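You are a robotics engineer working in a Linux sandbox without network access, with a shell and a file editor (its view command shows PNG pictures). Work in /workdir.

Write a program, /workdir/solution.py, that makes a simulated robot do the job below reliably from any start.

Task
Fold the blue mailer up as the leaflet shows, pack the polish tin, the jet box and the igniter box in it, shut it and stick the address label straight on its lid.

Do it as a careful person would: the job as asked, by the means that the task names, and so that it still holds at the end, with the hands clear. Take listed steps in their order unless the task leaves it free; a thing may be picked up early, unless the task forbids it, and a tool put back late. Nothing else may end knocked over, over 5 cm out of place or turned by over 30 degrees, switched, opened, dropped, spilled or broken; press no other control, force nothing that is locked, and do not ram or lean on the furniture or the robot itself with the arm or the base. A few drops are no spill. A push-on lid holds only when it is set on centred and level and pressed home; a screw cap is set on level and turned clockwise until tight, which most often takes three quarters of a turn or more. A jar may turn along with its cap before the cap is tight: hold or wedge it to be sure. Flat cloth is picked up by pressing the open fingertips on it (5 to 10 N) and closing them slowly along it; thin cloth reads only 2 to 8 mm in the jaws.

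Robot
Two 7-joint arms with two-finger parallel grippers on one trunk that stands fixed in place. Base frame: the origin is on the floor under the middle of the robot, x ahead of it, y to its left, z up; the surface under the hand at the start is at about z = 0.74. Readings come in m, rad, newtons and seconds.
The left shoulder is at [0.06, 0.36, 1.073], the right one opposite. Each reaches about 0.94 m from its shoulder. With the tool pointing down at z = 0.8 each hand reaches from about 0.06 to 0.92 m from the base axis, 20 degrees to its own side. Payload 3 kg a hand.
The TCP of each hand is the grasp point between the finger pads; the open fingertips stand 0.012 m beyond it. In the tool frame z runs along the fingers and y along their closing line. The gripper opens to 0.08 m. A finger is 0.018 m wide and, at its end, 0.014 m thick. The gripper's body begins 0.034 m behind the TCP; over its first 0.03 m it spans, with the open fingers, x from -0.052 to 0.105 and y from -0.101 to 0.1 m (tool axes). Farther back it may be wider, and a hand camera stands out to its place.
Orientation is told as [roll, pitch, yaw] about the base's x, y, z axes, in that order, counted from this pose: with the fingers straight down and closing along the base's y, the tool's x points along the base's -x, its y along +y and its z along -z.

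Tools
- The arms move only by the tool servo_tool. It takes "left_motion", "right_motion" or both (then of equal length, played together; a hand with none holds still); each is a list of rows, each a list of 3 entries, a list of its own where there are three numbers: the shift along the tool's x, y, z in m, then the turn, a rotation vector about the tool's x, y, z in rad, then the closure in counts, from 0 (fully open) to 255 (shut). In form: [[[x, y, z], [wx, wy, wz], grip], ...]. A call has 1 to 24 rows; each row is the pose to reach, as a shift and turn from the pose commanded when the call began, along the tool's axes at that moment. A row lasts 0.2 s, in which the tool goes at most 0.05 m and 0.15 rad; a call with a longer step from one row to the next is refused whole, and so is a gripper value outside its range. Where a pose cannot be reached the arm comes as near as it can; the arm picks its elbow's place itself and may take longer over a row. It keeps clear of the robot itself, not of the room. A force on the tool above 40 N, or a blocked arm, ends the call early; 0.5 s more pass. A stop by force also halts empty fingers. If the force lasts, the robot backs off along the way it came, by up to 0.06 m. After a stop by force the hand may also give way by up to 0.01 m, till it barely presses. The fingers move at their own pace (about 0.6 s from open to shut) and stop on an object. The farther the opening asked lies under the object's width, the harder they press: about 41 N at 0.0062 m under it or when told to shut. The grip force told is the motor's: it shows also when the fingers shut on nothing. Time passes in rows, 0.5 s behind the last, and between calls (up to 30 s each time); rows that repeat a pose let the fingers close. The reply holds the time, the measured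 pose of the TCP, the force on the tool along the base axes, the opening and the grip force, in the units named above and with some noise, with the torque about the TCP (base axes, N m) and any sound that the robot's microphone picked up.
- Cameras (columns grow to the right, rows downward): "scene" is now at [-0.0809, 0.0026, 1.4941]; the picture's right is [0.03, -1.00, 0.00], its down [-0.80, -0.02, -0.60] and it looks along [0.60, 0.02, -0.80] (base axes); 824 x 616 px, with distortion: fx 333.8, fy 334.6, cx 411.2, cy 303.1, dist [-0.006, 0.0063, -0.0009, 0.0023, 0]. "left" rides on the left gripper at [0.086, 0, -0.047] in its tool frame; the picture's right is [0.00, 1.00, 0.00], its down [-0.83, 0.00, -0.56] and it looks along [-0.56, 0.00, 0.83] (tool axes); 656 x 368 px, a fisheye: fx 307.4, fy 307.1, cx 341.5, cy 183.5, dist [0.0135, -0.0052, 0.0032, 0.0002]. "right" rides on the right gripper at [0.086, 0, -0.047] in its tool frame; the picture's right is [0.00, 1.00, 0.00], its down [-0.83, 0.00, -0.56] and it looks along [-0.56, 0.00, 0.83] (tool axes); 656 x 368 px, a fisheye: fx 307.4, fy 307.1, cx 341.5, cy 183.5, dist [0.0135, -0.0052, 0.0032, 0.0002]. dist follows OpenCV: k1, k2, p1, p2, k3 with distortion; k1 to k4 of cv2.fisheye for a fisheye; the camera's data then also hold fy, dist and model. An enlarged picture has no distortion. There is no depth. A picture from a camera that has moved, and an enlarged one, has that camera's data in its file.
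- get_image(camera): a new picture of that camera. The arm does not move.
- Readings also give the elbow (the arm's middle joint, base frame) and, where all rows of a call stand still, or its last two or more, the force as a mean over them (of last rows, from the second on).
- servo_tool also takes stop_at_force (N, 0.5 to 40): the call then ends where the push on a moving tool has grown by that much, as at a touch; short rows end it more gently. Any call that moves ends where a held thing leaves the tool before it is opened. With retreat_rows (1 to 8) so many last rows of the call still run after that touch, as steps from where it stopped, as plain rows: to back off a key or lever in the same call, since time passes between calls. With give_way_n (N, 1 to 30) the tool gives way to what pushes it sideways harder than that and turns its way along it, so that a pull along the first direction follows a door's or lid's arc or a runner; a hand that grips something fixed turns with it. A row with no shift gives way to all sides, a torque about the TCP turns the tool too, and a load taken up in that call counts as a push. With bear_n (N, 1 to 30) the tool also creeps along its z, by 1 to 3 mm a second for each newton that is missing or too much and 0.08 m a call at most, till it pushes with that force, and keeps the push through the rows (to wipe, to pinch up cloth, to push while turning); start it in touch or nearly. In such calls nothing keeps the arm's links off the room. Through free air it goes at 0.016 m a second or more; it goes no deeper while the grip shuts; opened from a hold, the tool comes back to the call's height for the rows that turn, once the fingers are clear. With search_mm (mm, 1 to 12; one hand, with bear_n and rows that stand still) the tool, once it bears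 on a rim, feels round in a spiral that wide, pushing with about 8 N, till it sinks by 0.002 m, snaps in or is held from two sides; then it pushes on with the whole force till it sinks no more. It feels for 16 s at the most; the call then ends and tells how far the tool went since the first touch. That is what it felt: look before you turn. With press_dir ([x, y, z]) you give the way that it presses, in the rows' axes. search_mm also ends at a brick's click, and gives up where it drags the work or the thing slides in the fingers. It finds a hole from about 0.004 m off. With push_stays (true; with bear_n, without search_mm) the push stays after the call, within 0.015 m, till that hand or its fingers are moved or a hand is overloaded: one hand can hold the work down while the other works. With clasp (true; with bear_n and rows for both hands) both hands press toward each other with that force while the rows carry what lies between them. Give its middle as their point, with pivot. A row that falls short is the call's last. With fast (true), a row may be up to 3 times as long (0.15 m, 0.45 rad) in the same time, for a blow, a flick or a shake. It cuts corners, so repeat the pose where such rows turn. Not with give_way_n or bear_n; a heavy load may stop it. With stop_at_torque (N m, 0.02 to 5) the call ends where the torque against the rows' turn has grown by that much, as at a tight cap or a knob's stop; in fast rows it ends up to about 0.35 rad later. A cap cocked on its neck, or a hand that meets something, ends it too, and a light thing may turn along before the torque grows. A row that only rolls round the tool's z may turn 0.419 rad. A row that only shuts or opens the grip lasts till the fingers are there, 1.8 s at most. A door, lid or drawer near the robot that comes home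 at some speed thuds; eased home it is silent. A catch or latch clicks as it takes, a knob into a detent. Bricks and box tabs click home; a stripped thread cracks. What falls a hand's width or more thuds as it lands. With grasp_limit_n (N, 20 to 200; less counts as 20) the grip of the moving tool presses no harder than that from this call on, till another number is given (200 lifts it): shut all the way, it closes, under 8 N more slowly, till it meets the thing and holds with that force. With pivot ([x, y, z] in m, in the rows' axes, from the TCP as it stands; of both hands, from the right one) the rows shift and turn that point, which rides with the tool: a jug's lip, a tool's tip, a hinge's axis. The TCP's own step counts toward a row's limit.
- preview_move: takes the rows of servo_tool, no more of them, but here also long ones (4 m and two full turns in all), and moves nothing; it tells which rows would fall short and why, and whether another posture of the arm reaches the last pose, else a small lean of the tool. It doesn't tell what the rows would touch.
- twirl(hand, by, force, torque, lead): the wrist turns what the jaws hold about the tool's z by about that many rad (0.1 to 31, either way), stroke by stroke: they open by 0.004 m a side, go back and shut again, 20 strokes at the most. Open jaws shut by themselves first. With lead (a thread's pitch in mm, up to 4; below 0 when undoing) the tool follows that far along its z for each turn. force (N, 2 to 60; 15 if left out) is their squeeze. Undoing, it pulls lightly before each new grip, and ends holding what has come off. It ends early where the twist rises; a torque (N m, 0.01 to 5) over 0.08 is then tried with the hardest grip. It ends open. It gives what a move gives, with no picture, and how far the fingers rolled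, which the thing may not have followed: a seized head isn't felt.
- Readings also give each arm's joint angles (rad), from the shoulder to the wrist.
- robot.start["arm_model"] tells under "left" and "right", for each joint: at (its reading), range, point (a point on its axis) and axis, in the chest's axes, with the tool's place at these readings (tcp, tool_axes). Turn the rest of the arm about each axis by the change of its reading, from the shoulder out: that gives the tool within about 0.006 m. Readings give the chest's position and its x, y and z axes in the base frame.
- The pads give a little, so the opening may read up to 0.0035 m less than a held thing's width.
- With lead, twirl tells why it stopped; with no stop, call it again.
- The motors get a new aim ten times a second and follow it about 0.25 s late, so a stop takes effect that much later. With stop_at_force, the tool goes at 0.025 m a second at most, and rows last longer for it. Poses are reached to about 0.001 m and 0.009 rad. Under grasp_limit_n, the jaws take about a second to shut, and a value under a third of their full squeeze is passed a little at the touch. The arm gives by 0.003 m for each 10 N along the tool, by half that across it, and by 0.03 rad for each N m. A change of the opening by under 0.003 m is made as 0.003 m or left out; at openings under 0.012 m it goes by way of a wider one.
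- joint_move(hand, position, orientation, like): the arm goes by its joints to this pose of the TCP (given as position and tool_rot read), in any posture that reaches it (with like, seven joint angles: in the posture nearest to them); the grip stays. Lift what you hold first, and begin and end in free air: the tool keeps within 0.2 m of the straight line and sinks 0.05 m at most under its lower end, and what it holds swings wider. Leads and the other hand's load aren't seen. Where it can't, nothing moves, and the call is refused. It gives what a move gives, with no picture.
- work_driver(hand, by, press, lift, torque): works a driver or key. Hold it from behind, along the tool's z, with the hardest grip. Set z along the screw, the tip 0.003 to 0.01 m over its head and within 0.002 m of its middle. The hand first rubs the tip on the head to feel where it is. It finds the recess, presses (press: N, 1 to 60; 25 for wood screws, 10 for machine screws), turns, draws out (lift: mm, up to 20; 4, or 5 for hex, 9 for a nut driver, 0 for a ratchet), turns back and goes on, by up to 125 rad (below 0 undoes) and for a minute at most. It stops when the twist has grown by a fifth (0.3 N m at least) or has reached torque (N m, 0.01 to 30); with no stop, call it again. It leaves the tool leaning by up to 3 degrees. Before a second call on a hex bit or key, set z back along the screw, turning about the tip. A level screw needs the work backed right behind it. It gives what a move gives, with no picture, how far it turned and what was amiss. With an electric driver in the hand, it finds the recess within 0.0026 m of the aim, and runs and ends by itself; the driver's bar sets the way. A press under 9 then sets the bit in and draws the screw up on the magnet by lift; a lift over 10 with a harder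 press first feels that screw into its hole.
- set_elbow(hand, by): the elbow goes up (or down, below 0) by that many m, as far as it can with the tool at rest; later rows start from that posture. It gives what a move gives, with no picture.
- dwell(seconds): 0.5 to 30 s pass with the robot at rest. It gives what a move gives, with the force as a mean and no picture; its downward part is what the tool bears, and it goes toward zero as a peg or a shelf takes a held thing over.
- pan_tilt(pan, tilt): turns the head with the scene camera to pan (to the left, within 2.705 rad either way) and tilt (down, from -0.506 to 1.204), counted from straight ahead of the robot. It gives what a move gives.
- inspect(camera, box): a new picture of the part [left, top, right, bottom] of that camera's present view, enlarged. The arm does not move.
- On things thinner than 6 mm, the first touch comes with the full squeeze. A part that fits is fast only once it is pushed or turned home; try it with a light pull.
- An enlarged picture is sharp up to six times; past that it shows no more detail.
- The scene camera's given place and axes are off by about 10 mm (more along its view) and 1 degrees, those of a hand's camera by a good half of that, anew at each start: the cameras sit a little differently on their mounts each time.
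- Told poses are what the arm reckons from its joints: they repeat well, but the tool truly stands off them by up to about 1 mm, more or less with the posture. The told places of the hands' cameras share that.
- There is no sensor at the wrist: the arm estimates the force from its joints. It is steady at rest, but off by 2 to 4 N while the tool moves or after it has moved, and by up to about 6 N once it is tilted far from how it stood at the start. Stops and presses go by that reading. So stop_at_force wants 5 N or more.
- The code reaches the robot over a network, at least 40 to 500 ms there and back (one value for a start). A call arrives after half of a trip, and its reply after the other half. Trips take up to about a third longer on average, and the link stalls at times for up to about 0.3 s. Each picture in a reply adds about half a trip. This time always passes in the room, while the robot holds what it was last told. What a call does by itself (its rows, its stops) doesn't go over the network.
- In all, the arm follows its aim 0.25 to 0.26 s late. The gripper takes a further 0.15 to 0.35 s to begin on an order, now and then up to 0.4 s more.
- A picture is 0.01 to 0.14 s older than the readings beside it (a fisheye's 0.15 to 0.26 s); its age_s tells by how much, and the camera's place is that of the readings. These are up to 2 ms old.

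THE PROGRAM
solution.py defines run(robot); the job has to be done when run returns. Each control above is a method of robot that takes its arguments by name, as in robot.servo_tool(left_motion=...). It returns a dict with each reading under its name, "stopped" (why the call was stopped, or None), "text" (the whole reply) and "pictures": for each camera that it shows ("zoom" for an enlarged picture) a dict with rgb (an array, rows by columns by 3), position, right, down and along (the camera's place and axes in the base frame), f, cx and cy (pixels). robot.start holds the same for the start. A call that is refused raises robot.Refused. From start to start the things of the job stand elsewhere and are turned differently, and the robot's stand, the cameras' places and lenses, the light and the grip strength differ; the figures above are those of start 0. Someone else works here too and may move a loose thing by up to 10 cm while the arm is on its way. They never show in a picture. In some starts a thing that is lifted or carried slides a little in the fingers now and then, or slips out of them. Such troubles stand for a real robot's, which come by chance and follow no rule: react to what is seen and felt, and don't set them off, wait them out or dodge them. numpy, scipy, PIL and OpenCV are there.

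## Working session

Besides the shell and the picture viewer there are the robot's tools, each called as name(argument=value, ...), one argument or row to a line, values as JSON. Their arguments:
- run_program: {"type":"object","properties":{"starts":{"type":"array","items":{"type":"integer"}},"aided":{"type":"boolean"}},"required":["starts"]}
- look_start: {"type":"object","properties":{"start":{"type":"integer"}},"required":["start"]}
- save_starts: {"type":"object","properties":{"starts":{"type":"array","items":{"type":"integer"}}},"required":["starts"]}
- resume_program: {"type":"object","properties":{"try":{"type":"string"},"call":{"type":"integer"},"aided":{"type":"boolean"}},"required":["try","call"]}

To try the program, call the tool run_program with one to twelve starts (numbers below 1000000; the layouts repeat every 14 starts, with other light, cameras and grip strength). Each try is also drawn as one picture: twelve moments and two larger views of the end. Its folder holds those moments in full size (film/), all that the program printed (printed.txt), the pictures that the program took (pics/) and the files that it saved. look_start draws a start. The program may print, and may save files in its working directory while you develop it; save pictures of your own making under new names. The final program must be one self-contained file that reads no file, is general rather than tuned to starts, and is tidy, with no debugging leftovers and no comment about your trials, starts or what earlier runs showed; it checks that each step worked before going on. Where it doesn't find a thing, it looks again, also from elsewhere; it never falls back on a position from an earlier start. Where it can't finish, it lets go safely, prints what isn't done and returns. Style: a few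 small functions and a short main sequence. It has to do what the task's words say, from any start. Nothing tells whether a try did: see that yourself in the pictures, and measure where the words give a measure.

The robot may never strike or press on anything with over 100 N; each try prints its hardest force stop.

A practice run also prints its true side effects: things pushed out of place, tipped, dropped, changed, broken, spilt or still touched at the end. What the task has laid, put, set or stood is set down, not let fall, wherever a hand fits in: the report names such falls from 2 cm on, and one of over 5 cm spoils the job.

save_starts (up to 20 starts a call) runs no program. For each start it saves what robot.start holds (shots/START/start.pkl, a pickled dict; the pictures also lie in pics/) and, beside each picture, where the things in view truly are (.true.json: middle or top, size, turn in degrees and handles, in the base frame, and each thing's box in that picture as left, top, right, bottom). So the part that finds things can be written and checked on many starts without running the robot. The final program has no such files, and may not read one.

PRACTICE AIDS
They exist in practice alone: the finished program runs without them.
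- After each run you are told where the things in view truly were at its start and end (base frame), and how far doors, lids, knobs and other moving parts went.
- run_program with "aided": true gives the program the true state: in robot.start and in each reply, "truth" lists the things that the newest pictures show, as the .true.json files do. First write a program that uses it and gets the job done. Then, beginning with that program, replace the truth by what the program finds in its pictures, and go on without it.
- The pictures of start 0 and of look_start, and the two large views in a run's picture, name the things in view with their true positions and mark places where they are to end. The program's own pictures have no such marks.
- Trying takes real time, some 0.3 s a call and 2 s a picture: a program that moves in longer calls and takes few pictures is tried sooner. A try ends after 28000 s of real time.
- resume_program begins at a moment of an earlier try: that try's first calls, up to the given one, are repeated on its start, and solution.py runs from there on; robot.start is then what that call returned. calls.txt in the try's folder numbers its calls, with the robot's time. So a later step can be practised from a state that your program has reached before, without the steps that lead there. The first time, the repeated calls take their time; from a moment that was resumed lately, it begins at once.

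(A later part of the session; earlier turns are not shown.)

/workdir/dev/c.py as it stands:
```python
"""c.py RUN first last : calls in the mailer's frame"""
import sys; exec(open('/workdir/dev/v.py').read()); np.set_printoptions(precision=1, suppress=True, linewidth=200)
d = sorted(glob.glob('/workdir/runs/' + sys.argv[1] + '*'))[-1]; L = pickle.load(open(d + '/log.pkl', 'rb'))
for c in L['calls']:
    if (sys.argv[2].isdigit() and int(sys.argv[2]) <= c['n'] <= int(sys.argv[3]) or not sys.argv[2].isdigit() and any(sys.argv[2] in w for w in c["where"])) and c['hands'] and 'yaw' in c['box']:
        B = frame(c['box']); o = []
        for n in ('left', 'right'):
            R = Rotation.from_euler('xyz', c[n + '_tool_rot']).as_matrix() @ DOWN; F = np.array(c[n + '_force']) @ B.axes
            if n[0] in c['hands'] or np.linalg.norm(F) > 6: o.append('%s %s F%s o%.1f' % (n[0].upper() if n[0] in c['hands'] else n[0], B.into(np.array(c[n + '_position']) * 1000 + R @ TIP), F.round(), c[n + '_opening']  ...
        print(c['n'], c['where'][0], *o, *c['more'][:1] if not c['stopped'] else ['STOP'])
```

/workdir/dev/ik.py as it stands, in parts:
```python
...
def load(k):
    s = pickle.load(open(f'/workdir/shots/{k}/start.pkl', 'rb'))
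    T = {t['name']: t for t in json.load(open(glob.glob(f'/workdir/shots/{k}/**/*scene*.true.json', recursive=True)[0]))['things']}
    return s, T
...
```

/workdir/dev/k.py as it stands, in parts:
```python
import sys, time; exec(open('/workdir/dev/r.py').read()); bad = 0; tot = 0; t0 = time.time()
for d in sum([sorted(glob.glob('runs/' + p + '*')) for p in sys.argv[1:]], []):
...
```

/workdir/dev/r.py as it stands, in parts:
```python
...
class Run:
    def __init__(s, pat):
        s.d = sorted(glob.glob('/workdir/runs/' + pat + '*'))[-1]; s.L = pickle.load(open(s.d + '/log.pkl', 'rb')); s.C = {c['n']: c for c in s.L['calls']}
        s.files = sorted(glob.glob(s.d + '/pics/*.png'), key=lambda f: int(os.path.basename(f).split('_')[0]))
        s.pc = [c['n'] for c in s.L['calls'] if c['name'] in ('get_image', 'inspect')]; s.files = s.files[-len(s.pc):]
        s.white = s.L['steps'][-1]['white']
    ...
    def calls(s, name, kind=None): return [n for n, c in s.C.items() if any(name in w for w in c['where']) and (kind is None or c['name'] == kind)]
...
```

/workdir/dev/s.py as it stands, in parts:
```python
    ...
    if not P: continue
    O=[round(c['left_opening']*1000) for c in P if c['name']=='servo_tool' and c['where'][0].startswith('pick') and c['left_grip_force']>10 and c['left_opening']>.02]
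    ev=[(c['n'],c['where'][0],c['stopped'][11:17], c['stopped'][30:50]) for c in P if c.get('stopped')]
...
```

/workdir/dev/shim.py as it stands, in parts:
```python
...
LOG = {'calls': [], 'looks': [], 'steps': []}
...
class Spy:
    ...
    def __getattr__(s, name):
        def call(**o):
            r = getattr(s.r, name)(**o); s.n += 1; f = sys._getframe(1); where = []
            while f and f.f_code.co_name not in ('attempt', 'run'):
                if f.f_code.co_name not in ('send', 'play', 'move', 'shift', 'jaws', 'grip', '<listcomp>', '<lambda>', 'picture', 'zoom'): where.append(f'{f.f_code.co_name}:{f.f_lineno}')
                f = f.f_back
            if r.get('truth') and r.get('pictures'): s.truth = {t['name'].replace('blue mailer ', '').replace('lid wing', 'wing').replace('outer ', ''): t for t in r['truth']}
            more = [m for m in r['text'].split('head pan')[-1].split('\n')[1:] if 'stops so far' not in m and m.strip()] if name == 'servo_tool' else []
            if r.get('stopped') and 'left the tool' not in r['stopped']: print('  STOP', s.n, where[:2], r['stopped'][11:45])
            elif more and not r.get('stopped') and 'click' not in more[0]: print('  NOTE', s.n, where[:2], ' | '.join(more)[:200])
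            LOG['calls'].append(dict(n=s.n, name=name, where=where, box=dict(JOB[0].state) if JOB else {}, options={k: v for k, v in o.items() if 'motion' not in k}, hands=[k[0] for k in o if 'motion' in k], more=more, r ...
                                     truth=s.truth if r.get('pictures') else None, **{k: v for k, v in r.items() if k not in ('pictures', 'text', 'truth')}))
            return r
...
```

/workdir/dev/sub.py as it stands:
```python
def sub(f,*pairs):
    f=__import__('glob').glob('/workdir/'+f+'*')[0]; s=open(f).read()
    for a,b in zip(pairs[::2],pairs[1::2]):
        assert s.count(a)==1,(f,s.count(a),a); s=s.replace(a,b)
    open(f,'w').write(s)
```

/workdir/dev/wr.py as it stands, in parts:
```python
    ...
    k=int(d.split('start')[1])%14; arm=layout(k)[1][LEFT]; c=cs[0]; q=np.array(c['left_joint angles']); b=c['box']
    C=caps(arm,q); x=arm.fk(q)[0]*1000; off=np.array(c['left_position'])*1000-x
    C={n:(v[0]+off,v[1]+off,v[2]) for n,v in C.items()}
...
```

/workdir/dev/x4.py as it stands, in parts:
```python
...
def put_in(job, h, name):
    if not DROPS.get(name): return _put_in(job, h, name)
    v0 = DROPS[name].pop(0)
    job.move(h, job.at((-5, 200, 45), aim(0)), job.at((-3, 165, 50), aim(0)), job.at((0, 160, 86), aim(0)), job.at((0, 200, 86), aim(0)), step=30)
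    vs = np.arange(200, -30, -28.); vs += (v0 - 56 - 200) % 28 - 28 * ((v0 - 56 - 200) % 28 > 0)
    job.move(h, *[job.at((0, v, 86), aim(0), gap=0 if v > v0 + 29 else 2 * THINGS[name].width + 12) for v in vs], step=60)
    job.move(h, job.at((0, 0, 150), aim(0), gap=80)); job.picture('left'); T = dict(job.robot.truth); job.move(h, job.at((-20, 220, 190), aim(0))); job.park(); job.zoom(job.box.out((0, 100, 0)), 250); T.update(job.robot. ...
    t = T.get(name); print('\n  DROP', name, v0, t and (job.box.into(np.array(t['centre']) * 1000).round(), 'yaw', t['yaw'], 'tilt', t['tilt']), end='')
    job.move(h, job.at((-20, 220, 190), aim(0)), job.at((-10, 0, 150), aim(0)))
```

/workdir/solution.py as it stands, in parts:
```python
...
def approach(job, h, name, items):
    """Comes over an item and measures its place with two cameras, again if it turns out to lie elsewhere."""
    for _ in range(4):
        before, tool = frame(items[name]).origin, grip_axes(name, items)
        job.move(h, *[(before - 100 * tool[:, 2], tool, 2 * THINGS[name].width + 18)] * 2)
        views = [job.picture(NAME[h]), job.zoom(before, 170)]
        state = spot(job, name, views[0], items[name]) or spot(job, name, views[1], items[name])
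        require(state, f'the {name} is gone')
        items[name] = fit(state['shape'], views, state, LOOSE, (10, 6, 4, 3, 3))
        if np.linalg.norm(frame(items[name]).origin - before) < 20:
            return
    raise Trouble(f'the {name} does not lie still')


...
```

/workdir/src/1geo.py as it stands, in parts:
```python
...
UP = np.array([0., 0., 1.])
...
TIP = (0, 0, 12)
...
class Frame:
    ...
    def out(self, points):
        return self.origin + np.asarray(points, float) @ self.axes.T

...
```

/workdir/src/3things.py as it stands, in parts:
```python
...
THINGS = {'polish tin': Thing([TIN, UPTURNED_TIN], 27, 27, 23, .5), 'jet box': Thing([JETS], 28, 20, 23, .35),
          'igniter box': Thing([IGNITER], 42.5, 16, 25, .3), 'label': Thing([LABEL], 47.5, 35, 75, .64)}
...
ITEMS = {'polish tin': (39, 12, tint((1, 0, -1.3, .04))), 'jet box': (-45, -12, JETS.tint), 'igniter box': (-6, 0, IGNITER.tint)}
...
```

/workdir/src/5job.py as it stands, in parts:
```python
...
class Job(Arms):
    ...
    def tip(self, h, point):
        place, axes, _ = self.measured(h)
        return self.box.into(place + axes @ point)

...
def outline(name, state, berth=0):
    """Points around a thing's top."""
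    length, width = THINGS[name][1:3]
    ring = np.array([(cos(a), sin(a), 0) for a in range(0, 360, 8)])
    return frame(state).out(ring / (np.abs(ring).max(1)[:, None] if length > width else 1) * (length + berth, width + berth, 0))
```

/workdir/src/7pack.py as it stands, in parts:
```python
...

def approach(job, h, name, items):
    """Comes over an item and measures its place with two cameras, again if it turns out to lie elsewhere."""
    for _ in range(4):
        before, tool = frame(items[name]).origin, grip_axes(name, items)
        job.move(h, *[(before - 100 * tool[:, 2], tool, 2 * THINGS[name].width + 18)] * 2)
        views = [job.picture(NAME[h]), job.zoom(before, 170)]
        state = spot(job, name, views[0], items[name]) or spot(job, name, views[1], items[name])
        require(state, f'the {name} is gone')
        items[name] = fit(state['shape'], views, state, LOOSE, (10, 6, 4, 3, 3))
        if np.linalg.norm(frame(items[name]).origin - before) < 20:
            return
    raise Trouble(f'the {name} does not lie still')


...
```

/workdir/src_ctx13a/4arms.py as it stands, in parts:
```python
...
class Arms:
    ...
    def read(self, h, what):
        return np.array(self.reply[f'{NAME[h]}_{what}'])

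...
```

resume_program(
  try="121_start40",
  call=63,
  aided=true,
)

```text
start 40: the program ran to its end; ended at 741 s after 343 calls; force stops 0; side effects: none; picture: runs/124_start40/film.png
truly, at the start (base frame, m): blue mailer middle [0.426, 0.08, 0.741], turned -90.0 degrees; polish tin middle [0.575, 0.406, 0.757], turned -86.0 degrees; blue mailer inside top [0.43, 0.08, 0.743], turned -90.0 degrees; jet box middle [0.391, 0.349, 0.757], turned 112.0 degrees; igniter box middle [0.495, 0.401, 0.757], turned -90.0 degrees; address label middle [0.494, -0.261, 0.815], turned -113.0 degrees; blue mailer right back ear middle [0.518, -0.042, 0.741], turned to 0.0 degrees (shut 90.0, open 0.0); blue mailer right lid wing middle [0.612, -0.03, 0.741], turned to 0.0 degrees (shut 90.0, open 0.0); blue mailer back wall middle [0.519, 0.08, 0.741], turned to -0.0 degrees (shut 90.0, open 0.0); blue mailer right outer wall middle [0.426, -0.05, 0.741], turned to 0.0 degrees (shut 90.0, open 0.0); blue mailer lid middle [0.61, 0.08, 0.741], turned to -0.0 degrees (shut 90.0, open 0.0); blue mailer right wall top middle [0.426, -0.085, 0.741], turned to 0.0 degrees (shut 90.0, open 0.0); blue mailer left inner wall middle [0.425, 0.279, 0.741], turned to 0.0 degrees (shut 90.0, open 0.0); blue mailer right inner wall middle [0.426, -0.119, 0.741], turned to 0.0 degrees (shut 90.0, open 0.0); blue mailer left wall top middle [0.425, 0.245, 0.741], turned to 0.0 degrees (shut 90.0, open 0.0); spares board middle [0.503, 0.401, 0.744], turned -86.0 degrees
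truly, at the end (base frame, m): blue mailer middle [0.5, 0.041, 0.741], turned -86.0 degrees; polish tin middle [0.498, 0.082, 0.751], turned -53.0 degrees; blue mailer inside top [0.504, 0.041, 0.743], turned -86.0 degrees; jet box middle [0.503, -0.006, 0.751], turned -176.0 degrees; igniter box middle [0.5, 0.035, 0.751], turned 4.0 degrees; address label middle [0.501, 0.021, 0.804], turned -87.0 degrees; label feeder middle [0.527, -0.275, 0.777], turned -113.0 degrees; spares board middle [0.503, 0.401, 0.744], turned -86.0 degrees; blue mailer left wall top middle [0.493, 0.136, 0.805], turned to 89.6 degrees (shut 90.0, open 0.0); blue mailer left outer wall middle [0.493, 0.139, 0.773], turned to 89.6 degrees (shut 90.0, open 0.0); blue mailer left front ear middle [0.459, 0.133, 0.772], turned to 89.5 degrees (shut 90.0, open 0.0); blue mailer left inner wall middle [0.494, 0.132, 0.774], turned to 89.8 degrees (shut 90.0, open 0.0); blue mailer left lid wing middle [0.495, 0.125, 0.779], turned to 96.3 degrees (shut 90.0, open 0.0); blue mailer right wall top middle [0.507, -0.054, 0.805], turned to 89.4 degrees (shut 90.0, open 0.0); blue mailer lid middle [0.501, 0.041, 0.802], turned to 91.5 degrees (shut 90.0, open 0.0); blue mailer right front ear middle [0.472, -0.057, 0.772], turned to 89.5 degrees (shut 90.0, open 0.0)
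truly, parts that move: blue mailer right back ear turns from 90 (shut) to 0 (open) degrees: 0 at the start, -0.3 to 172 on the way, 89.6 at the end; blue mailer right lid wing turns from 90 (shut) to 0 (open) degrees: 0 at the start, 0 to 172 on the way, 103.1 at the end; blue mailer back wall turns from 90 (shut) to 0 (open) degrees: -0 at the start, -0 to 122.9 on the way, 90.7 at the end; blue mailer right outer wall turns from 90 (shut) to 0 (open) degrees: 0 at the start, 0 to 90.4 on the way, 89.6 at the end; blue mailer lid turns from 90 (shut) to 0 (open) degrees: -0 at the start, -0.5 to 91.5 on the way, 91.5 at the end; blue mailer right wall top turns from 90 (shut) to 0 (open) degrees: 0 at the start, -0.9 to 98.2 on the way, 89.4 at the end; blue mailer left inner wall turns from 90 (shut) to 0 (open) degrees: 0 at the start, 0 to 109.9 on the way, 89.8 at the end; blue mailer right inner wall turns from 90 (shut) to 0 (open) degrees: 0 at the start, 0 to 108.1 on the way, 90 at the end
 #3@63 (474 73 -8)  BW61; #4@77   BW43 RBE93; #5@93   BW44 LBE91;
 #6@108   LFE-15 RFE-16 FW87; #7@122   FW87 LFE92; #8@138   FW85 RFE90; #9@154   BW90; #10@183 (473 50 -7) ;   BW90; #11@219 (493 0 2) ;  ;
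 #12@256  ; #13@280  ; #14@303 (499 41 5) ; #15@316  ; #16@333  ; #17@359 label [ -29. -300.   76.] -26.9 err [-0.1 -0.6  0.7] 0.2  ; label [ -2. -19.  67.] -0.8 err [-1.  -0.1  2. ] 0.2The mailer is folded, packed, shut and labelled.
```

```bash
cd /workdir; cat runs/121_start41/printed.txt; python3 dev/c.py 121_start41 pick; python3 - <<'E'
exec(open('/workdir/dev/r.py').read())
r=Run('121_start41')
for n in r.calls('approach'):
    c=r.C[n]
    if c['name']=='get_image':
        print(n, r.files[r.pc.index(n)], c['left_position'], np.degrees(c['left_tool_rot']), c['left_opening'], {k:(v['centre'],v['yaw']) for k,v in c['truth'].items() if 'box' in k or 'tin' in k or 'board' in k})
E
```

```text
 #0@0 (573 24 -1)  #1@18   FW33; #2@37 (519 -1 1)  FW51 BW27; #3@63   BW63; #4@77   BW45 RBE94; #5@92   BW46 LBE93;
 #6@107   LFE-15 RFE-14 FW87; #7@121   FW85 LFE93; #8@136   FW87 RFE93; #9@150   BW90; #10@185   BW91; #11@216 (503 1 -0) ;  ;
 #12@253  STOP 262 ['pick:918', 'pack:942'] row 6 (left hand): the force on th
Trouble: the jet box is not in the jaws
  ;  ; #13@297  ; #14@320 #15@321  ; #16@338  ; #17@365 label [ 156. -387.   77.] 14.2 err [0.1 0.  3.3] 0.1  ; label [ -0. -21.  68.] -1.6 err [-1.2  0.4  4.9] -0.7The mailer is folded, packed, shut and labelled.
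234 approach:902 L [191.3 408.  111. ] F[ 0. -0. -1.] o72.6
237 pick:917 L [188.7 405.9  22.7] F[ 1. -1. -0.] o72.6
238 pick:918 L [189.1 405.9  17.1] F[1. 0. 0.] o72.6
239 pick:921 L [189.1 405.8  17.2] F[ 1. -0.  0.] o52.2
240 pick:922 L [188.2 405.8  45.1] F[-1. -1. -2.] o52.2
258 approach:902 L [ 49.8 407.5 111.4] F[ 0.  0. -2.] o57.9
261 pick:917 L [ 46.7 405.7  25.6] F[-2. -1.  5.] o57.6
262 pick:918 L [ 47.4 406.1  25.4] F[-1. -0.  3.] o57.9 STOP
263 pick:920 L [ 46.  405.7  26.6] F[-0. -1. -0.] o57.9
264 pick:921 L [ 46.1 405.8  26.8] F[-0. -1. -0.] o0.0
278 approach:902 L [ 49.1 409.1 109.8] F[ 1. -2. -0.] o58.5
281 pick:917 L [ 44.4 406.6  23. ] F[ 0. -1. -0.] o58.5
282 pick:918 L [ 44.2 406.6  16.7] F[ 1. -1.  1.] o58.5
283 pick:921 L [ 44.3 406.5  16.9] F[ 1. -1.  1.] o39.3
284 pick:922 L [ 44.6 406.8  44.4] F[-0. -0. -1.] o39.3
301 approach:902 L [112.8 388.1 113.5] F[ 0. -1. -0.] o50.1
304 pick:917 L [110.8 386.8  24.1] F[ 0. -1. -0.] o50.1
305 pick:918 L [110.7 386.6  19.1] F[ 0. -0. -1.] o50.1
306 pick:921 L [110.7 386.6  18.9] F[ 0. -0. -1.] o31.5
307 pick:922 L [110.2 386.7  45.4] F[ 0. -0. -2.] o31.5Traceback (most recent call last):
  File "<stdin>", line 6, in <module>
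KeyError: 'left_position'
```

```bash
cd /workdir; python3 - <<'E'
exec(open('/workdir/dev/r.py').read())
r=Run('121_start41')
ims=[]
for n in (259,279):
    c=r.C[n]; p=r.C[n+2]
    print(n, p['left_position'], np.degrees(p['left_tool_rot']), p['left_opening'], {k:(v['centre'],v['yaw']) for k,v in c['truth'].items() if 'box' in k or 'tin' in k or 'board' in k})
    ims.append(np.hstack([cv2.imread(r.files[r.pc.index(n)]), cv2.resize(cv2.imread(r.files[r.pc.index(n+1)]),(490,368))]))
cv2.imwrite('a.png',np.vstack(ims))
E
```

```text
259 [0.5513, 0.4065, 0.7785] [  0.4   -0.17 -84.11] 0.0576 {'polish tin': ([0.499, 0.04, 0.751], -46.0), 'jet box': ([0.549, 0.408, 0.757], -84.0), 'igniter box': ([0.613, 0.388, 0.757], -79.0), 'spares board': ([0.621, 0.39, 0.744], -75.0)}
279 [0.5493, 0.4074, 0.7759] [ -0.63   0.   -84.  ] 0.0585 {'polish tin': ([0.499, 0.04, 0.751], -46.0), 'jet box': ([0.549, 0.408, 0.757], -84.0), 'igniter box': ([0.613, 0.388, 0.757], -79.0), 'spares board': ([0.621, 0.39, 0.744], -75.0)}
```

View /workdir/a.png

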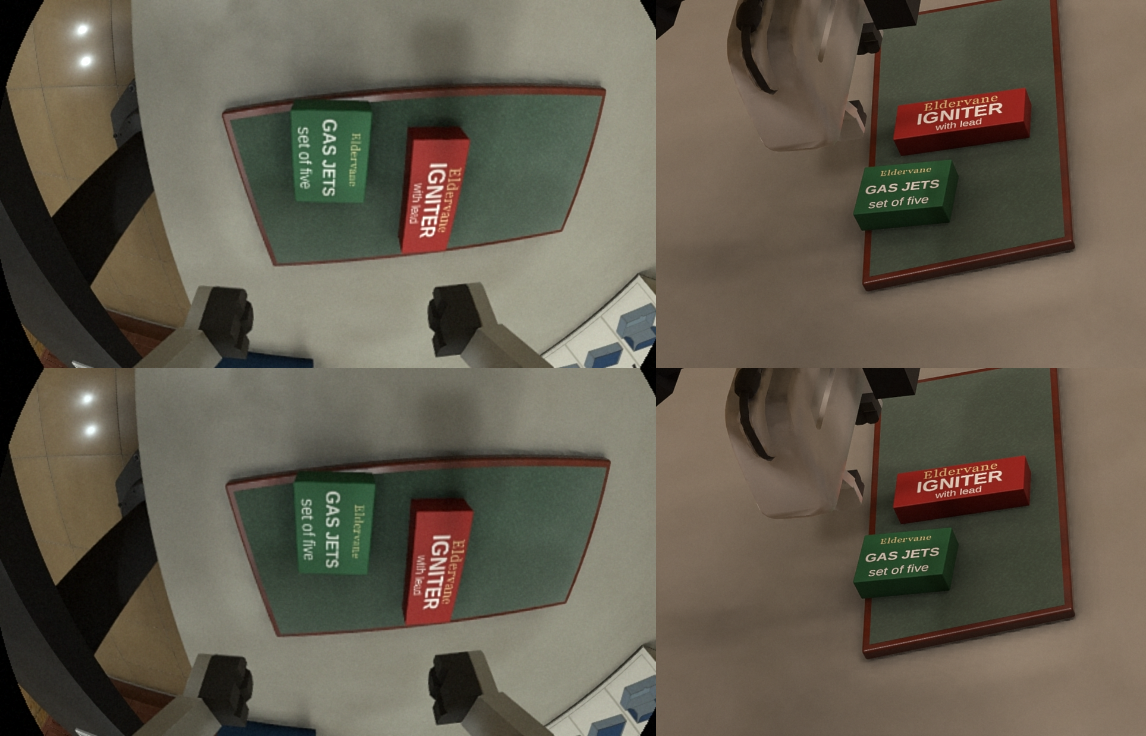

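```bash
cd /workdir; python3 - <<'E'
exec(open('/workdir/dev/r.py').read())
for d in sorted(glob.glob('runs/110*')+glob.glob('runs/115*')+glob.glob('runs/121*')+glob.glob('runs/124*')):
    r=Run(d[5:]); out=[]
    for n in r.calls('approach','get_image'):
        T={**r.C[n]['truth'],**r.C[n+1]['truth']}; p=r.C[n+2]
        if not p['where'][0].startswith('pick'): continue
        pos,R,_=p['goal'][1]; tip=pos+R@TIP
        near=min((k for k in ITEMS if k in T),key=lambda k:np.linalg.norm(np.array(T[k]['centre'][:2])*1000-tip[:2]))
        e=(tip-np.array(T[near]['centre'])*1000); ey=R[:,1]*[1,1,0]
        gaps=[]
        for k in ITEMS:
            if k!=near and k in T and T[k]['centre'][2]>.755:
                P=(outline(k,dict(x=T[k]['centre'][0]*1000,y=T[k]['centre'][1]*1000,z=0,yaw=T[k]['yaw']))-np.array(T[near]['centre'])*1000*[1,1,0])@R
                P=P[abs(P[:,0])<12]
                if len(P): gaps.append(abs(P[:,1]).min()-THINGS[near].width)
        out.append('%s %.1f g%.0f'%(near[0],e@ey,min(gaps+[99])))
    print(d[5:],*out,sep=' | ')
E
```

```text
110_start25 | p 0.7 g99 | j 1.7 g99 | i 1.0 g99
110_start27 | p 3.5 g99 | j 3.3 g23 | j 3.3 g24 | i 2.6 g99
110_start28 | p 7.4 g35 | j 1.5 g99 | i 2.0 g99
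115_start29 | p 2.0 g64 | j 2.8 g42 | i 1.7 g99
115_start30 | p 1.4 g99 | j 1.8 g79 | i 1.0 g99
115_start31 | p 0.9 g99 | p 1.8 g99 | j 1.4 g99 | j 0.0 g99 | j 0.0 g99 | j 0.0 g99 | j 0.0 g99
115_start32 | p -2.9 g99 | j 4.0 g99 | i 2.2 g99
115_start33 | p 2.1 g99 | p 1.2 g99 | j -4.0 g99 | i 0.5 g99
115_start34 | p -2.9 g77 | j 1.9 g53 | i 1.1 g99
121_start35 | p 2.9 g99 | j 2.9 g94 | i 2.1 g99
121_start36 | p 2.5 g99 | j 9.3 g99 | i 1.1 g99
121_start37 | p 2.5 g99 | j -2.3 g99 | i 1.1 g99
121_start38 | p 3.7 g99 | j -1.6 g99 | i 0.5 g99
121_start39 | p 1.2 g99 | j 3.9 g99 | i 3.0 g99
121_start40
121_start41 | p 4.0 g99 | j 5.2 g23 | j 5.2 g23 | i 4.0 g99
121_start42 | p 7.8 g34 | j 3.5 g99 | i 1.0 g99
124_start40 | p 3.2 g99 | j 6.1 g76 | i 2.0 g99
```

```bash
cd /workdir; cat > dev/pk.py <<'E'
exec(open('/workdir/dev/r.py').read())
for d in sorted(sum((glob.glob('/workdir/runs/'+a+'*') for a in sys.argv[1:]),[])):
    r=Run(d.split('/')[-1]); out=[]
    for n in r.calls('approach','get_image'):
        T={**r.C[n]['truth'],**r.C[n+1]['truth']}; p=r.C[n+3]
        if not p['where'][0].startswith('pick'): continue
        pos,R,_=p['goal'][1]; tip=pos+R@TIP
        near=min((k for k in ITEMS if k in T),key=lambda k:np.linalg.norm(np.array(T[k]['centre'][:2])*1000-tip[:2]))
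        e=(tip-6*UP-np.array(T[near]['centre'])*1000)
        out.append('%s %s'%(near[0],(e@R).round(1)))
    print(d.split('/')[-1],*out,sep=' | ')
E
python3 dev/pk.py 110 115 121 124
```

```text
110_start25 | p [ 0.6 -0.6  1.7] | j [0.6 0.1 3.2] | i [ 0.1 -0.1  2.2]
110_start27 | p [-0.4  0.2  0.4] | j [0.1 0.4 0.2] | j [0.1 0.5 0.2] | i [-0.1  0.1  0.2]
110_start28 | p [ 0.2 -0.4 -0.1] | j [-1.  -0.3  1.3] | i [0.1 0.9 1.4]
115_start29 | p [0.8 0.4 0. ] | j [0.8 0.1 0.3] | i [1.1 0.2 1. ]
115_start30 | p [-0.4  0.1  1.8] | j [-1.6  1.6  1.5] | i [0.5 0.  1.8]
115_start31 | p [ 1.8 -1.   0.6] | p [ 1.3 -0.9  0.5] | j [0.6 0.8 1.5] | j [0.3 0.5 2.3] | j [-0.9  1.   4. ]
115_start32 | p [ 1.   0.9 -0.4] | j [-0.7  1.1 -0.6] | i [-0.2 -0.4 -1.1]
115_start33 | p [-0.2 -0.8  0.9] | p [-0.6 -1.2  0.8] | j [-1.4  0.1  3.6] | i [-1.1 -0.9  0.9]
115_start34 | p [0.5 2.9 0.6] | j [-1.8  2.3  4.4] | i [2.  1.1 1.3]
121_start35 | p [-1.   0.4  1. ] | j [1.  0.3 0.8] | i [-1.   0.3  0.1]
121_start36 | p [-0.1  0.5  1.2] | j [-1.2  1.1  0.7] | i [-0.1  0.1  0.2]
121_start37 | p [ 1.4 -1.   0.4] | j [-3. -2. -2.] | i [ 0.3 -1.2  0.5]
121_start38 | p [0.4 0.6 1.7] | j [-1.7  0.8  2.7] | i [0.8 0.  1.7]
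121_start39 | p [-0.5 -0.1  1.4] | j [-0.4  0.1  1.1] | i [-0.6  0.5  1.3]
121_start40
121_start41 | p [-1.8  0.3 -0.5] | j [-0.6  1.  -1.3] | j [-0.6  1.  -1.3] | i [-1.2  1.  -1.6]
121_start42 | p [ 1.3 -1.3 -2.4] | j [ 1.5  0.  -2.4] | i [ 1.1 -0.4 -0.6]
124_start40 | p [0.2 0.2 1.6] | j [ 0.  -0.3  2. ] | i [-0.3 -0.2  1.4]
```

```bash
cd /workdir; python3 - <<'E'
exec(open('dev/sub.py').read())
sub('src/7',"2 * THINGS[name].width + 18","2 * THINGS[name].width + 12")
E
cp -r src src_ctx14a; ./build final; wc solution.py; awk 'length>140' solution.py | wc -l
```

```text
 1157  7659 56067 solution.py
5
```

run_program(
  starts=[55,44],
)

```text
start 55: the program ran to its end; ended at 729 s after 390 calls; force stops 0; side effects: none; picture: runs/125_start55/film.png
truly, at the start (base frame, m): blue mailer middle [0.572, 0.024, 0.741], turned -91.0 degrees; polish tin middle [0.691, 0.408, 0.757], turned -75.0 degrees; blue mailer inside top [0.576, 0.024, 0.743], turned -91.0 degrees; jet box middle [0.549, 0.408, 0.757], turned -84.0 degrees; igniter box middle [0.613, 0.388, 0.757], turned -79.0 degrees; address label middle [0.66, -0.385, 0.815], turned -76.0 degrees; spares board middle [0.621, 0.39, 0.744], turned -75.0 degrees; blue mailer left inner wall middle [0.576, 0.223, 0.741], turned to 0.0 degrees (shut 90.0, open 0.0); blue mailer left wall top middle [0.576, 0.189, 0.741], turned to 0.0 degrees (shut 90.0, open 0.0); blue mailer right back ear middle [0.662, -0.1, 0.741], turned to 0.0 degrees (shut 90.0, open 0.0); blue mailer right outer wall middle [0.57, -0.106, 0.741], turned to 0.0 degrees (shut 90.0, open 0.0); blue mailer right wall top middle [0.569, -0.141, 0.741], turned to 0.0 degrees (shut 90.0, open 0.0); blue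 mailer left front ear middle [0.483, 0.148, 0.741], turned to -0.0 degrees (shut 90.0, open 0.0); blue mailer left outer wall middle [0.575, 0.154, 0.741], turned to 0.0 degrees (shut 90.0, open 0.0); blue mailer right inner wall middle [0.569, -0.175, 0.741], turned to 0.0 degrees (shut 90.0, open 0.0); blue mailer right lid wing middle [0.756, -0.09, 0.741], turned to 0.0 degrees (shut 90.0, open 0.0)
truly, at the end (base frame, m): blue mailer middle [0.507, 0.002, 0.741], turned -91.0 degrees; polish tin middle [0.508, 0.043, 0.751], turned -47.0 degrees; blue mailer inside top [0.511, 0.002, 0.743], turned -91.0 degrees; jet box middle [0.504, -0.045, 0.751], turned -1.0 degrees; igniter box middle [0.51, -0.004, 0.751], turned -2.0 degrees; address label middle [0.66, -0.385, 0.815], turned -76.0 degrees; spares board middle [0.621, 0.39, 0.744], turned -75.0 degrees; blue mailer left lid wing middle [0.53, 0.087, 0.857], turned to 94.7 degrees (shut 90.0, open 0.0); label feeder middle [0.695, -0.377, 0.777], turned -76.0 degrees; blue mailer right lid wing middle [0.529, -0.08, 0.857], turned to 103.3 degrees (shut 90.0, open 0.0); blue mailer left wall top middle [0.509, 0.097, 0.805], turned to 87.4 degrees (shut 90.0, open 0.0); blue mailer right wall top middle [0.506, -0.093, 0.805], turned to 87.1 degrees (shut 90.0, open 0.0); blue mailer left front ear middle [0.474, 0.097, 0.772], turned to 89.5 degrees (shut 90.0, open 0.0); blue mailer left outer wall middle [0.509, 0.1, 0.773], turned to 89.6 degrees (shut 90.0, open 0.0); blue mailer right outer wall middle [0.506, -0.097, 0.773], turned to 89.6 degrees (shut 90.0, open 0.0); blue mailer right front ear middle [0.472, -0.093, 0.772], turned to 89.5 degrees (shut 90.0, open 0.0)
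truly, parts that move: blue mailer left inner wall turns from 90 (shut) to 0 (open) degrees: 0 at the start, 0 to 110.2 on the way, 91.9 at the end; blue mailer left wall top turns from 90 (shut) to 0 (open) degrees: 0 at the start, -0.4 to 96 on the way, 87.4 at the end; blue mailer right back ear turns from 90 (shut) to 0 (open) degrees: 0 at the start, 0 to 171.6 on the way, 89.6 at the end; blue mailer right outer wall turns from 90 (shut) to 0 (open) degrees: 0 at the start, -0.1 to 90.4 on the way, 89.6 at the end; blue mailer right wall top turns from 90 (shut) to 0 (open) degrees: 0 at the start, -0.9 to 98.3 on the way, 87.1 at the end; blue mailer left front ear turns from 90 (shut) to 0 (open) degrees: -0 at the start, -33.3 to 168.4 on the way, 89.5 at the end; blue mailer left outer wall turns from 90 (shut) to 0 (open) degrees: 0 at the start, -0.1 to 90.4 on the way, 89.6 at the end; blue mailer right inner wall turns from 90 (shut) to 0 (open) degrees: 0 at the start, 0 to 109.6 on the way, 92.2 at the end
Trouble: row 1 steps farther than a row can; nothing moved
Trouble: the mailer was moved
Trouble: the mailer was moved
Trouble: the mailer was moved
Trouble: the mailer was moved
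Not done: shut the lid, stick the label on

start 44: the program ran to its end; ended at 738 s after 378 calls; force stops 0; side effects: none; picture: runs/125_start44/film.png
truly, at the start (base frame, m): blue mailer middle [0.477, -0.056, 0.741], turned -94.0 degrees; polish tin middle [0.433, 0.24, 0.757], turned 110.0 degrees; blue mailer inside top [0.481, -0.056, 0.743], turned -94.0 degrees; jet box middle [0.424, 0.323, 0.757], turned 46.0 degrees; igniter box middle [0.515, 0.28, 0.757], turned -92.0 degrees; address label middle [0.531, -0.451, 0.815], turned -61.0 degrees; spares board middle [0.523, 0.28, 0.744], turned -88.0 degrees; blue mailer right back ear middle [0.56, -0.184, 0.741], turned to 0.0 degrees (shut 90.0, open 0.0); blue mailer left inner wall middle [0.49, 0.143, 0.741], turned to 0.0 degrees (shut 90.0, open 0.0); blue mailer right wall top middle [0.466, -0.22, 0.741], turned to 0.0 degrees (shut 90.0, open 0.0); blue mailer right inner wall middle [0.464, -0.254, 0.741], turned to 0.0 degrees (shut 90.0, open 0.0); blue mailer right outer wall middle [0.468, -0.185, 0.741], turned to 0.0 degrees (shut 90.0, open 0.0); blue mailer right lid wing middle [0.655, -0.178, 0.741], turned to 0.0 degrees (shut 90.0, open 0.0); label feeder middle [0.562, -0.434, 0.777], turned -61.0 degrees; blue mailer left wall top middle [0.488, 0.109, 0.741], turned to 0.0 degrees (shut 90.0, open 0.0); blue mailer back wall middle [0.57, -0.062, 0.741], turned to -0.0 degrees (shut 90.0, open 0.0)
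truly, at the end (base frame, m): blue mailer middle [0.495, 0.003, 0.741], turned -89.0 degrees; polish tin middle [0.494, 0.044, 0.751], turned 140.0 degrees; blue mailer inside top [0.499, 0.003, 0.743], turned -89.0 degrees; jet box middle [0.495, -0.045, 0.751], turned -179.0 degrees; igniter box middle [0.495, -0.002, 0.751], turned 1.0 degrees; address label middle [0.497, -0.019, 0.804], turned -89.0 degrees; label feeder middle [0.562, -0.434, 0.777], turned -61.0 degrees; spares board middle [0.523, 0.28, 0.744], turned -88.0 degrees; blue mailer left wall top middle [0.493, 0.098, 0.805], turned to 87.4 degrees (shut 90.0, open 0.0); blue mailer right wall top middle [0.497, -0.092, 0.805], turned to 88.5 degrees (shut 90.0, open 0.0); blue mailer left outer wall middle [0.493, 0.101, 0.773], turned to 89.6 degrees (shut 90.0, open 0.0); blue mailer left front ear middle [0.459, 0.097, 0.772], turned to 89.5 degrees (shut 90.0, open 0.0); blue mailer right outer wall middle [0.497, -0.096, 0.773], turned to 89.6 degrees (shut 90.0, open 0.0); blue mailer right front ear middle [0.463, -0.093, 0.772], turned to 89.5 degrees (shut 90.0, open 0.0); blue mailer left inner wall middle [0.493, 0.094, 0.774], turned to 92.0 degrees (shut 90.0, open 0.0); blue mailer left lid wing middle [0.494, 0.087, 0.779], turned to 96.1 degrees (shut 90.0, open 0.0)
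truly, parts that move: blue mailer right back ear turns from 90 (shut) to 0 (open) degrees: 0 at the start, -0.3 to 171.8 on the way, 89.6 at the end; blue mailer left inner wall turns from 90 (shut) to 0 (open) degrees: 0 at the start, 0 to 109.9 on the way, 92 at the end; blue mailer right wall top turns from 90 (shut) to 0 (open) degrees: 0 at the start, -1 to 98.2 on the way, 88.5 at the end; blue mailer right inner wall turns from 90 (shut) to 0 (open) degrees: 0 at the start, 0 to 110.7 on the way, 90.8 at the end; blue mailer right outer wall turns from 90 (shut) to 0 (open) degrees: 0 at the start, 0 to 90.4 on the way, 89.6 at the end; blue mailer right lid wing turns from 90 (shut) to 0 (open) degrees: 0 at the start, 0 to 172 on the way, 103.1 at the end; blue mailer left wall top turns from 90 (shut) to 0 (open) degrees: 0 at the start, -0.4 to 97.8 on the way, 87.4 at the end; blue mailer back wall turns from 90 (shut) to 0 (open) degrees: -0 at the start, -0 to 91.2 on the way, 90.7 at the end
The mailer is folded, packed, shut and labelled.
```

```bash
cd /workdir; sed -n '340,375p' runs/125_start55/calls.txt | cut -c1-260
```

```text
340 666.8 s servo_tool
341 669.3 s servo_tool
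342 670.3 s servo_tool
343 670.3 s inspect
344 672.7 s servo_tool
345 672.8 s inspect
346 674.1 s servo_tool
347 676.1 s servo_tool
348 676.9 s servo_tool
349 678.0 s servo_tool
350 679.2 s servo_tool
351 681.2 s servo_tool
352 682.0 s servo_tool
353 683.9 s servo_tool
354 684.7 s servo_tool
355 684.8 s inspect
356 687.8 s servo_tool
357 687.9 s inspect
358 689.2 s servo_tool
359 691.2 s servo_tool
360 692.0 s servo_tool
361 693.0 s servo_tool
362 694.3 s servo_tool
363 697.0 s servo_tool
364 697.8 s servo_tool
365 699.6 s servo_tool
366 700.4 s servo_tool
367 700.5 s inspect
368 702.7 s servo_tool
369 702.8 s inspect
370 703.7 s servo_tool
371 705.8 s servo_tool
372 706.5 s servo_tool
373 707.5 s servo_tool
374 708.7 s servo_tool
375 710.7 s servo_tool
```

View /workdir/runs/125_start55/film.png

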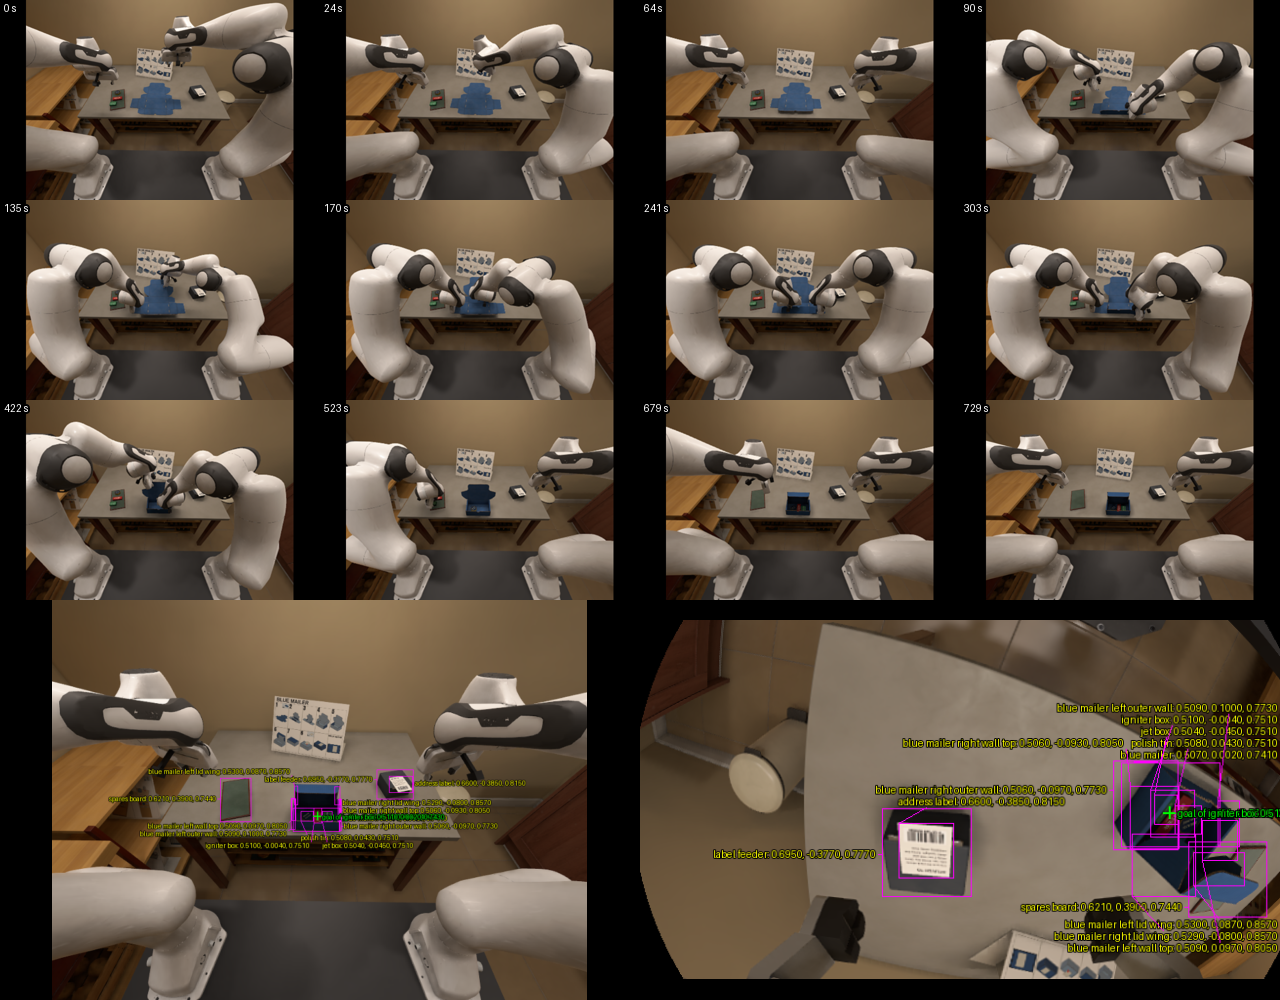

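```bash
cd /workdir; python3 - <<'E'
s=open('dev/shim.py').read()
s=s.replace("""            r = getattr(s.r, name)(**o); s.n += 1;""","""            try: r = getattr(s.r, name)(**o)
            except s.Refused: print('  REFUSED after', s.n, LOG['calls'][-1]['where'][:2], LOG['calls'][-1].get('stopped'), [np.round([np.linalg.norm(v[0][0]), np.linalg.norm(v[0][1])], 3) for k, v in o.items() if 'motion' in k]); raise
            s.n += 1;""")
open('dev/shim.py','w').write(s)
E
./build; python3 - <<'E'
import pickle,glob
# how often does 'left the tool' occur and where, and how long is the first row after it
import numpy as np, collections
S=collections.defaultdict(list)
for d in sorted(glob.glob('/workdir/runs/12[14]*')+glob.glob('/workdir/runs/115*')):
    L=pickle.load(open(d+'/log.pkl','rb'))['calls']
    for a,b in zip(L,L[1:]):
        if a.get('stopped') and 'left the tool' in a['stopped'] and b['hands']:
            S[a['where'][0].split(':')[0]].append(max((round(np.linalg.norm(v[0][1]),3),round(np.linalg.norm(v[0][0]),3)) for v in b['rows'].values()))
for k,v in S.items(): print(k,len(v),sorted(v)[-4:],max(x[1] for x in v))
E
```

```text
fold_tuck 11 [(np.float64(0.009), np.float64(0.004)), (np.float64(0.01), np.float64(0.003)), (np.float64(0.01), np.float64(0.003)), (np.float64(0.01), np.float64(0.003))] 0.006
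squeeze_wall 3 [(np.float64(0.004), np.float64(0.003)), (np.float64(0.005), np.float64(0.003)), (np.float64(0.006), np.float64(0.003))] 0.003
pick 1 [(np.float64(0.004), np.float64(0.001))] 0.001
pack 1 [(np.float64(0.006), np.float64(0.005))] 0.005
squeeze_wing 2 [(np.float64(0.003), np.float64(0.001)), (np.float64(0.005), np.float64(0.001))] 0.001
latch_wall 3 [(np.float64(0.002), np.float64(0.001)), (np.float64(0.003), np.float64(0.001)), (np.float64(0.009), np.float64(0.002))] 0.002
shut 2 [(np.float64(0.049), np.float64(0.006)), (np.float64(0.05), np.float64(0.006))] 0.006
roll_wall 1 [(np.float64(0.004), np.float64(0.001))] 0.001
```

run_program(
  starts=[55],
  aided=true,
)

```text
start 55: the program ran to its end; ended at 397 s after 192 calls; force stops 0; side effects: kit box flap is still touched; picture: runs/126_start55/film.png
truly, at the start (base frame, m): blue mailer middle [0.572, 0.024, 0.741], turned -91.0 degrees; polish tin middle [0.691, 0.408, 0.757], turned -75.0 degrees; blue mailer inside top [0.576, 0.024, 0.743], turned -91.0 degrees; jet box middle [0.549, 0.408, 0.757], turned -84.0 degrees; igniter box middle [0.613, 0.388, 0.757], turned -79.0 degrees; address label middle [0.66, -0.385, 0.815], turned -76.0 degrees; spares board middle [0.621, 0.39, 0.744], turned -75.0 degrees; blue mailer left inner wall middle [0.576, 0.223, 0.741], turned to 0.0 degrees (shut 90.0, open 0.0); blue mailer left wall top middle [0.576, 0.189, 0.741], turned to 0.0 degrees (shut 90.0, open 0.0); blue mailer right back ear middle [0.662, -0.1, 0.741], turned to 0.0 degrees (shut 90.0, open 0.0); blue mailer right outer wall middle [0.57, -0.106, 0.741], turned to 0.0 degrees (shut 90.0, open 0.0); blue mailer right wall top middle [0.569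, -0.141, 0.741], turned to 0.0 degrees (shut 90.0, open 0.0); blue mailer left front ear middle [0.483, 0.148, 0.741], turned to -0.0 degrees (shut 90.0, open 0.0); blue mailer left outer wall middle [0.575, 0.154, 0.741], turned to 0.0 degrees (shut 90.0, open 0.0); blue mailer right inner wall middle [0.569, -0.175, 0.741], turned to 0.0 degrees (shut 90.0, open 0.0); blue mailer right lid wing middle [0.756, -0.09, 0.741], turned to 0.0 degrees (shut 90.0, open 0.0)
truly, at the end (base frame, m): blue mailer middle [0.525, 0.018, 0.75], turned -90.0 degrees; polish tin middle [0.691, 0.408, 0.757], turned -75.0 degrees; blue mailer inside top [0.529, 0.018, 0.751], turned -90.0 degrees; jet box middle [0.549, 0.408, 0.757], turned -84.0 degrees; igniter box middle [0.613, 0.388, 0.757], turned -79.0 degrees; address label middle [0.66, -0.385, 0.815], turned -76.0 degrees; blue mailer tuck flap middle [0.588, 0.035, 0.96], turned to -0.2 degrees (shut 90.0, open 0.0); blue mailer left lid wing middle [0.587, 0.138, 0.865], turned to 0.5 degrees (shut 90.0, open 0.0); blue mailer lid middle [0.588, 0.028, 0.872], turned to 1.8 degrees (shut 90.0, open 0.0); blue mailer left wall top middle [0.524, 0.118, 0.805], turned to 89.4 degrees (shut 90.0, open 0.0); blue mailer left back ear middle [0.559, 0.116, 0.773], turned to 89.5 degrees (shut 90.0, open 0.0); blue mailer back wall middle [0.587, 0.021, 0.781], turned to 88.1 degrees (shut 90.0, open 0.0); blue mailer left inner wall middle [0.524, 0.112, 0.774], turned to 90.0 degrees (shut 90.0, open 0.0); blue mailer left outer wall middle [0.524, 0.119, 0.773], turned to 89.5 degrees (shut 90.0, open 0.0); blue mailer right lid wing middle [0.589, -0.082, 0.882], turned to 0.0 degrees (shut 90.0, open 0.0); blue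 mailer left front ear middle [0.489, 0.115, 0.773], turned to 89.5 degrees (shut 90.0, open 0.0)
truly, parts that move: blue mailer left inner wall turns from 90 (shut) to 0 (open) degrees: 0 at the start, 0 to 109.9 on the way, 90 at the end; blue mailer left wall top turns from 90 (shut) to 0 (open) degrees: 0 at the start, -0.4 to 95.8 on the way, 89.4 at the end; blue mailer right back ear turns from 90 (shut) to 0 (open) degrees: 0 at the start, 0 to 171.8 on the way, 90.1 at the end; blue mailer right outer wall turns from 90 (shut) to 0 (open) degrees: 0 at the start, 0 to 0.4 on the way, 0.3 at the end; blue mailer right wall top turns from 90 (shut) to 0 (open) degrees: 0 at the start, -0.9 to 0 on the way, -0.3 at the end; blue mailer left front ear turns from 90 (shut) to 0 (open) degrees: -0 at the start, -39.5 to 169.1 on the way, 89.5 at the end; blue mailer left outer wall turns from 90 (shut) to 0 (open) degrees: 0 at the start, -0.1 to 90.3 on the way, 89.5 at the end; blue mailer right inner wall turns from 90 (shut) to 0 (open) degrees: 0 at the start, 0 to 1 on the way, 0.8 at the end

 #0@0 (574 24 -1)  #1@18 (579 24 -0)  FW33; #2@37 (521 -2 1)  FW51 BW27; #3@64  ERR 2.8 -0.4 z-0.2 y-0.1  BW62; #4@78   BW44 RBE91; #5@94   BW45 LBE93;
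 #6@109   LFE-16 RFE-16 FW87; #7@123  ERR 2.8 0.3 z-0.2 y0.1  FW87 LFE91; #8@139   FW85 RFE91; #9@154   BW89; #10@184Trouble: the mailer does not stand on its edge
  at  ERR 3.1 -21.1 z-0.2 y0.2 
Not done: fold the right side wall, pack the polish tin, pack the jet box, pack the igniter box, set the mailer clear of the label feeder, fold the left wing in, shut the lid, stick the label on
```

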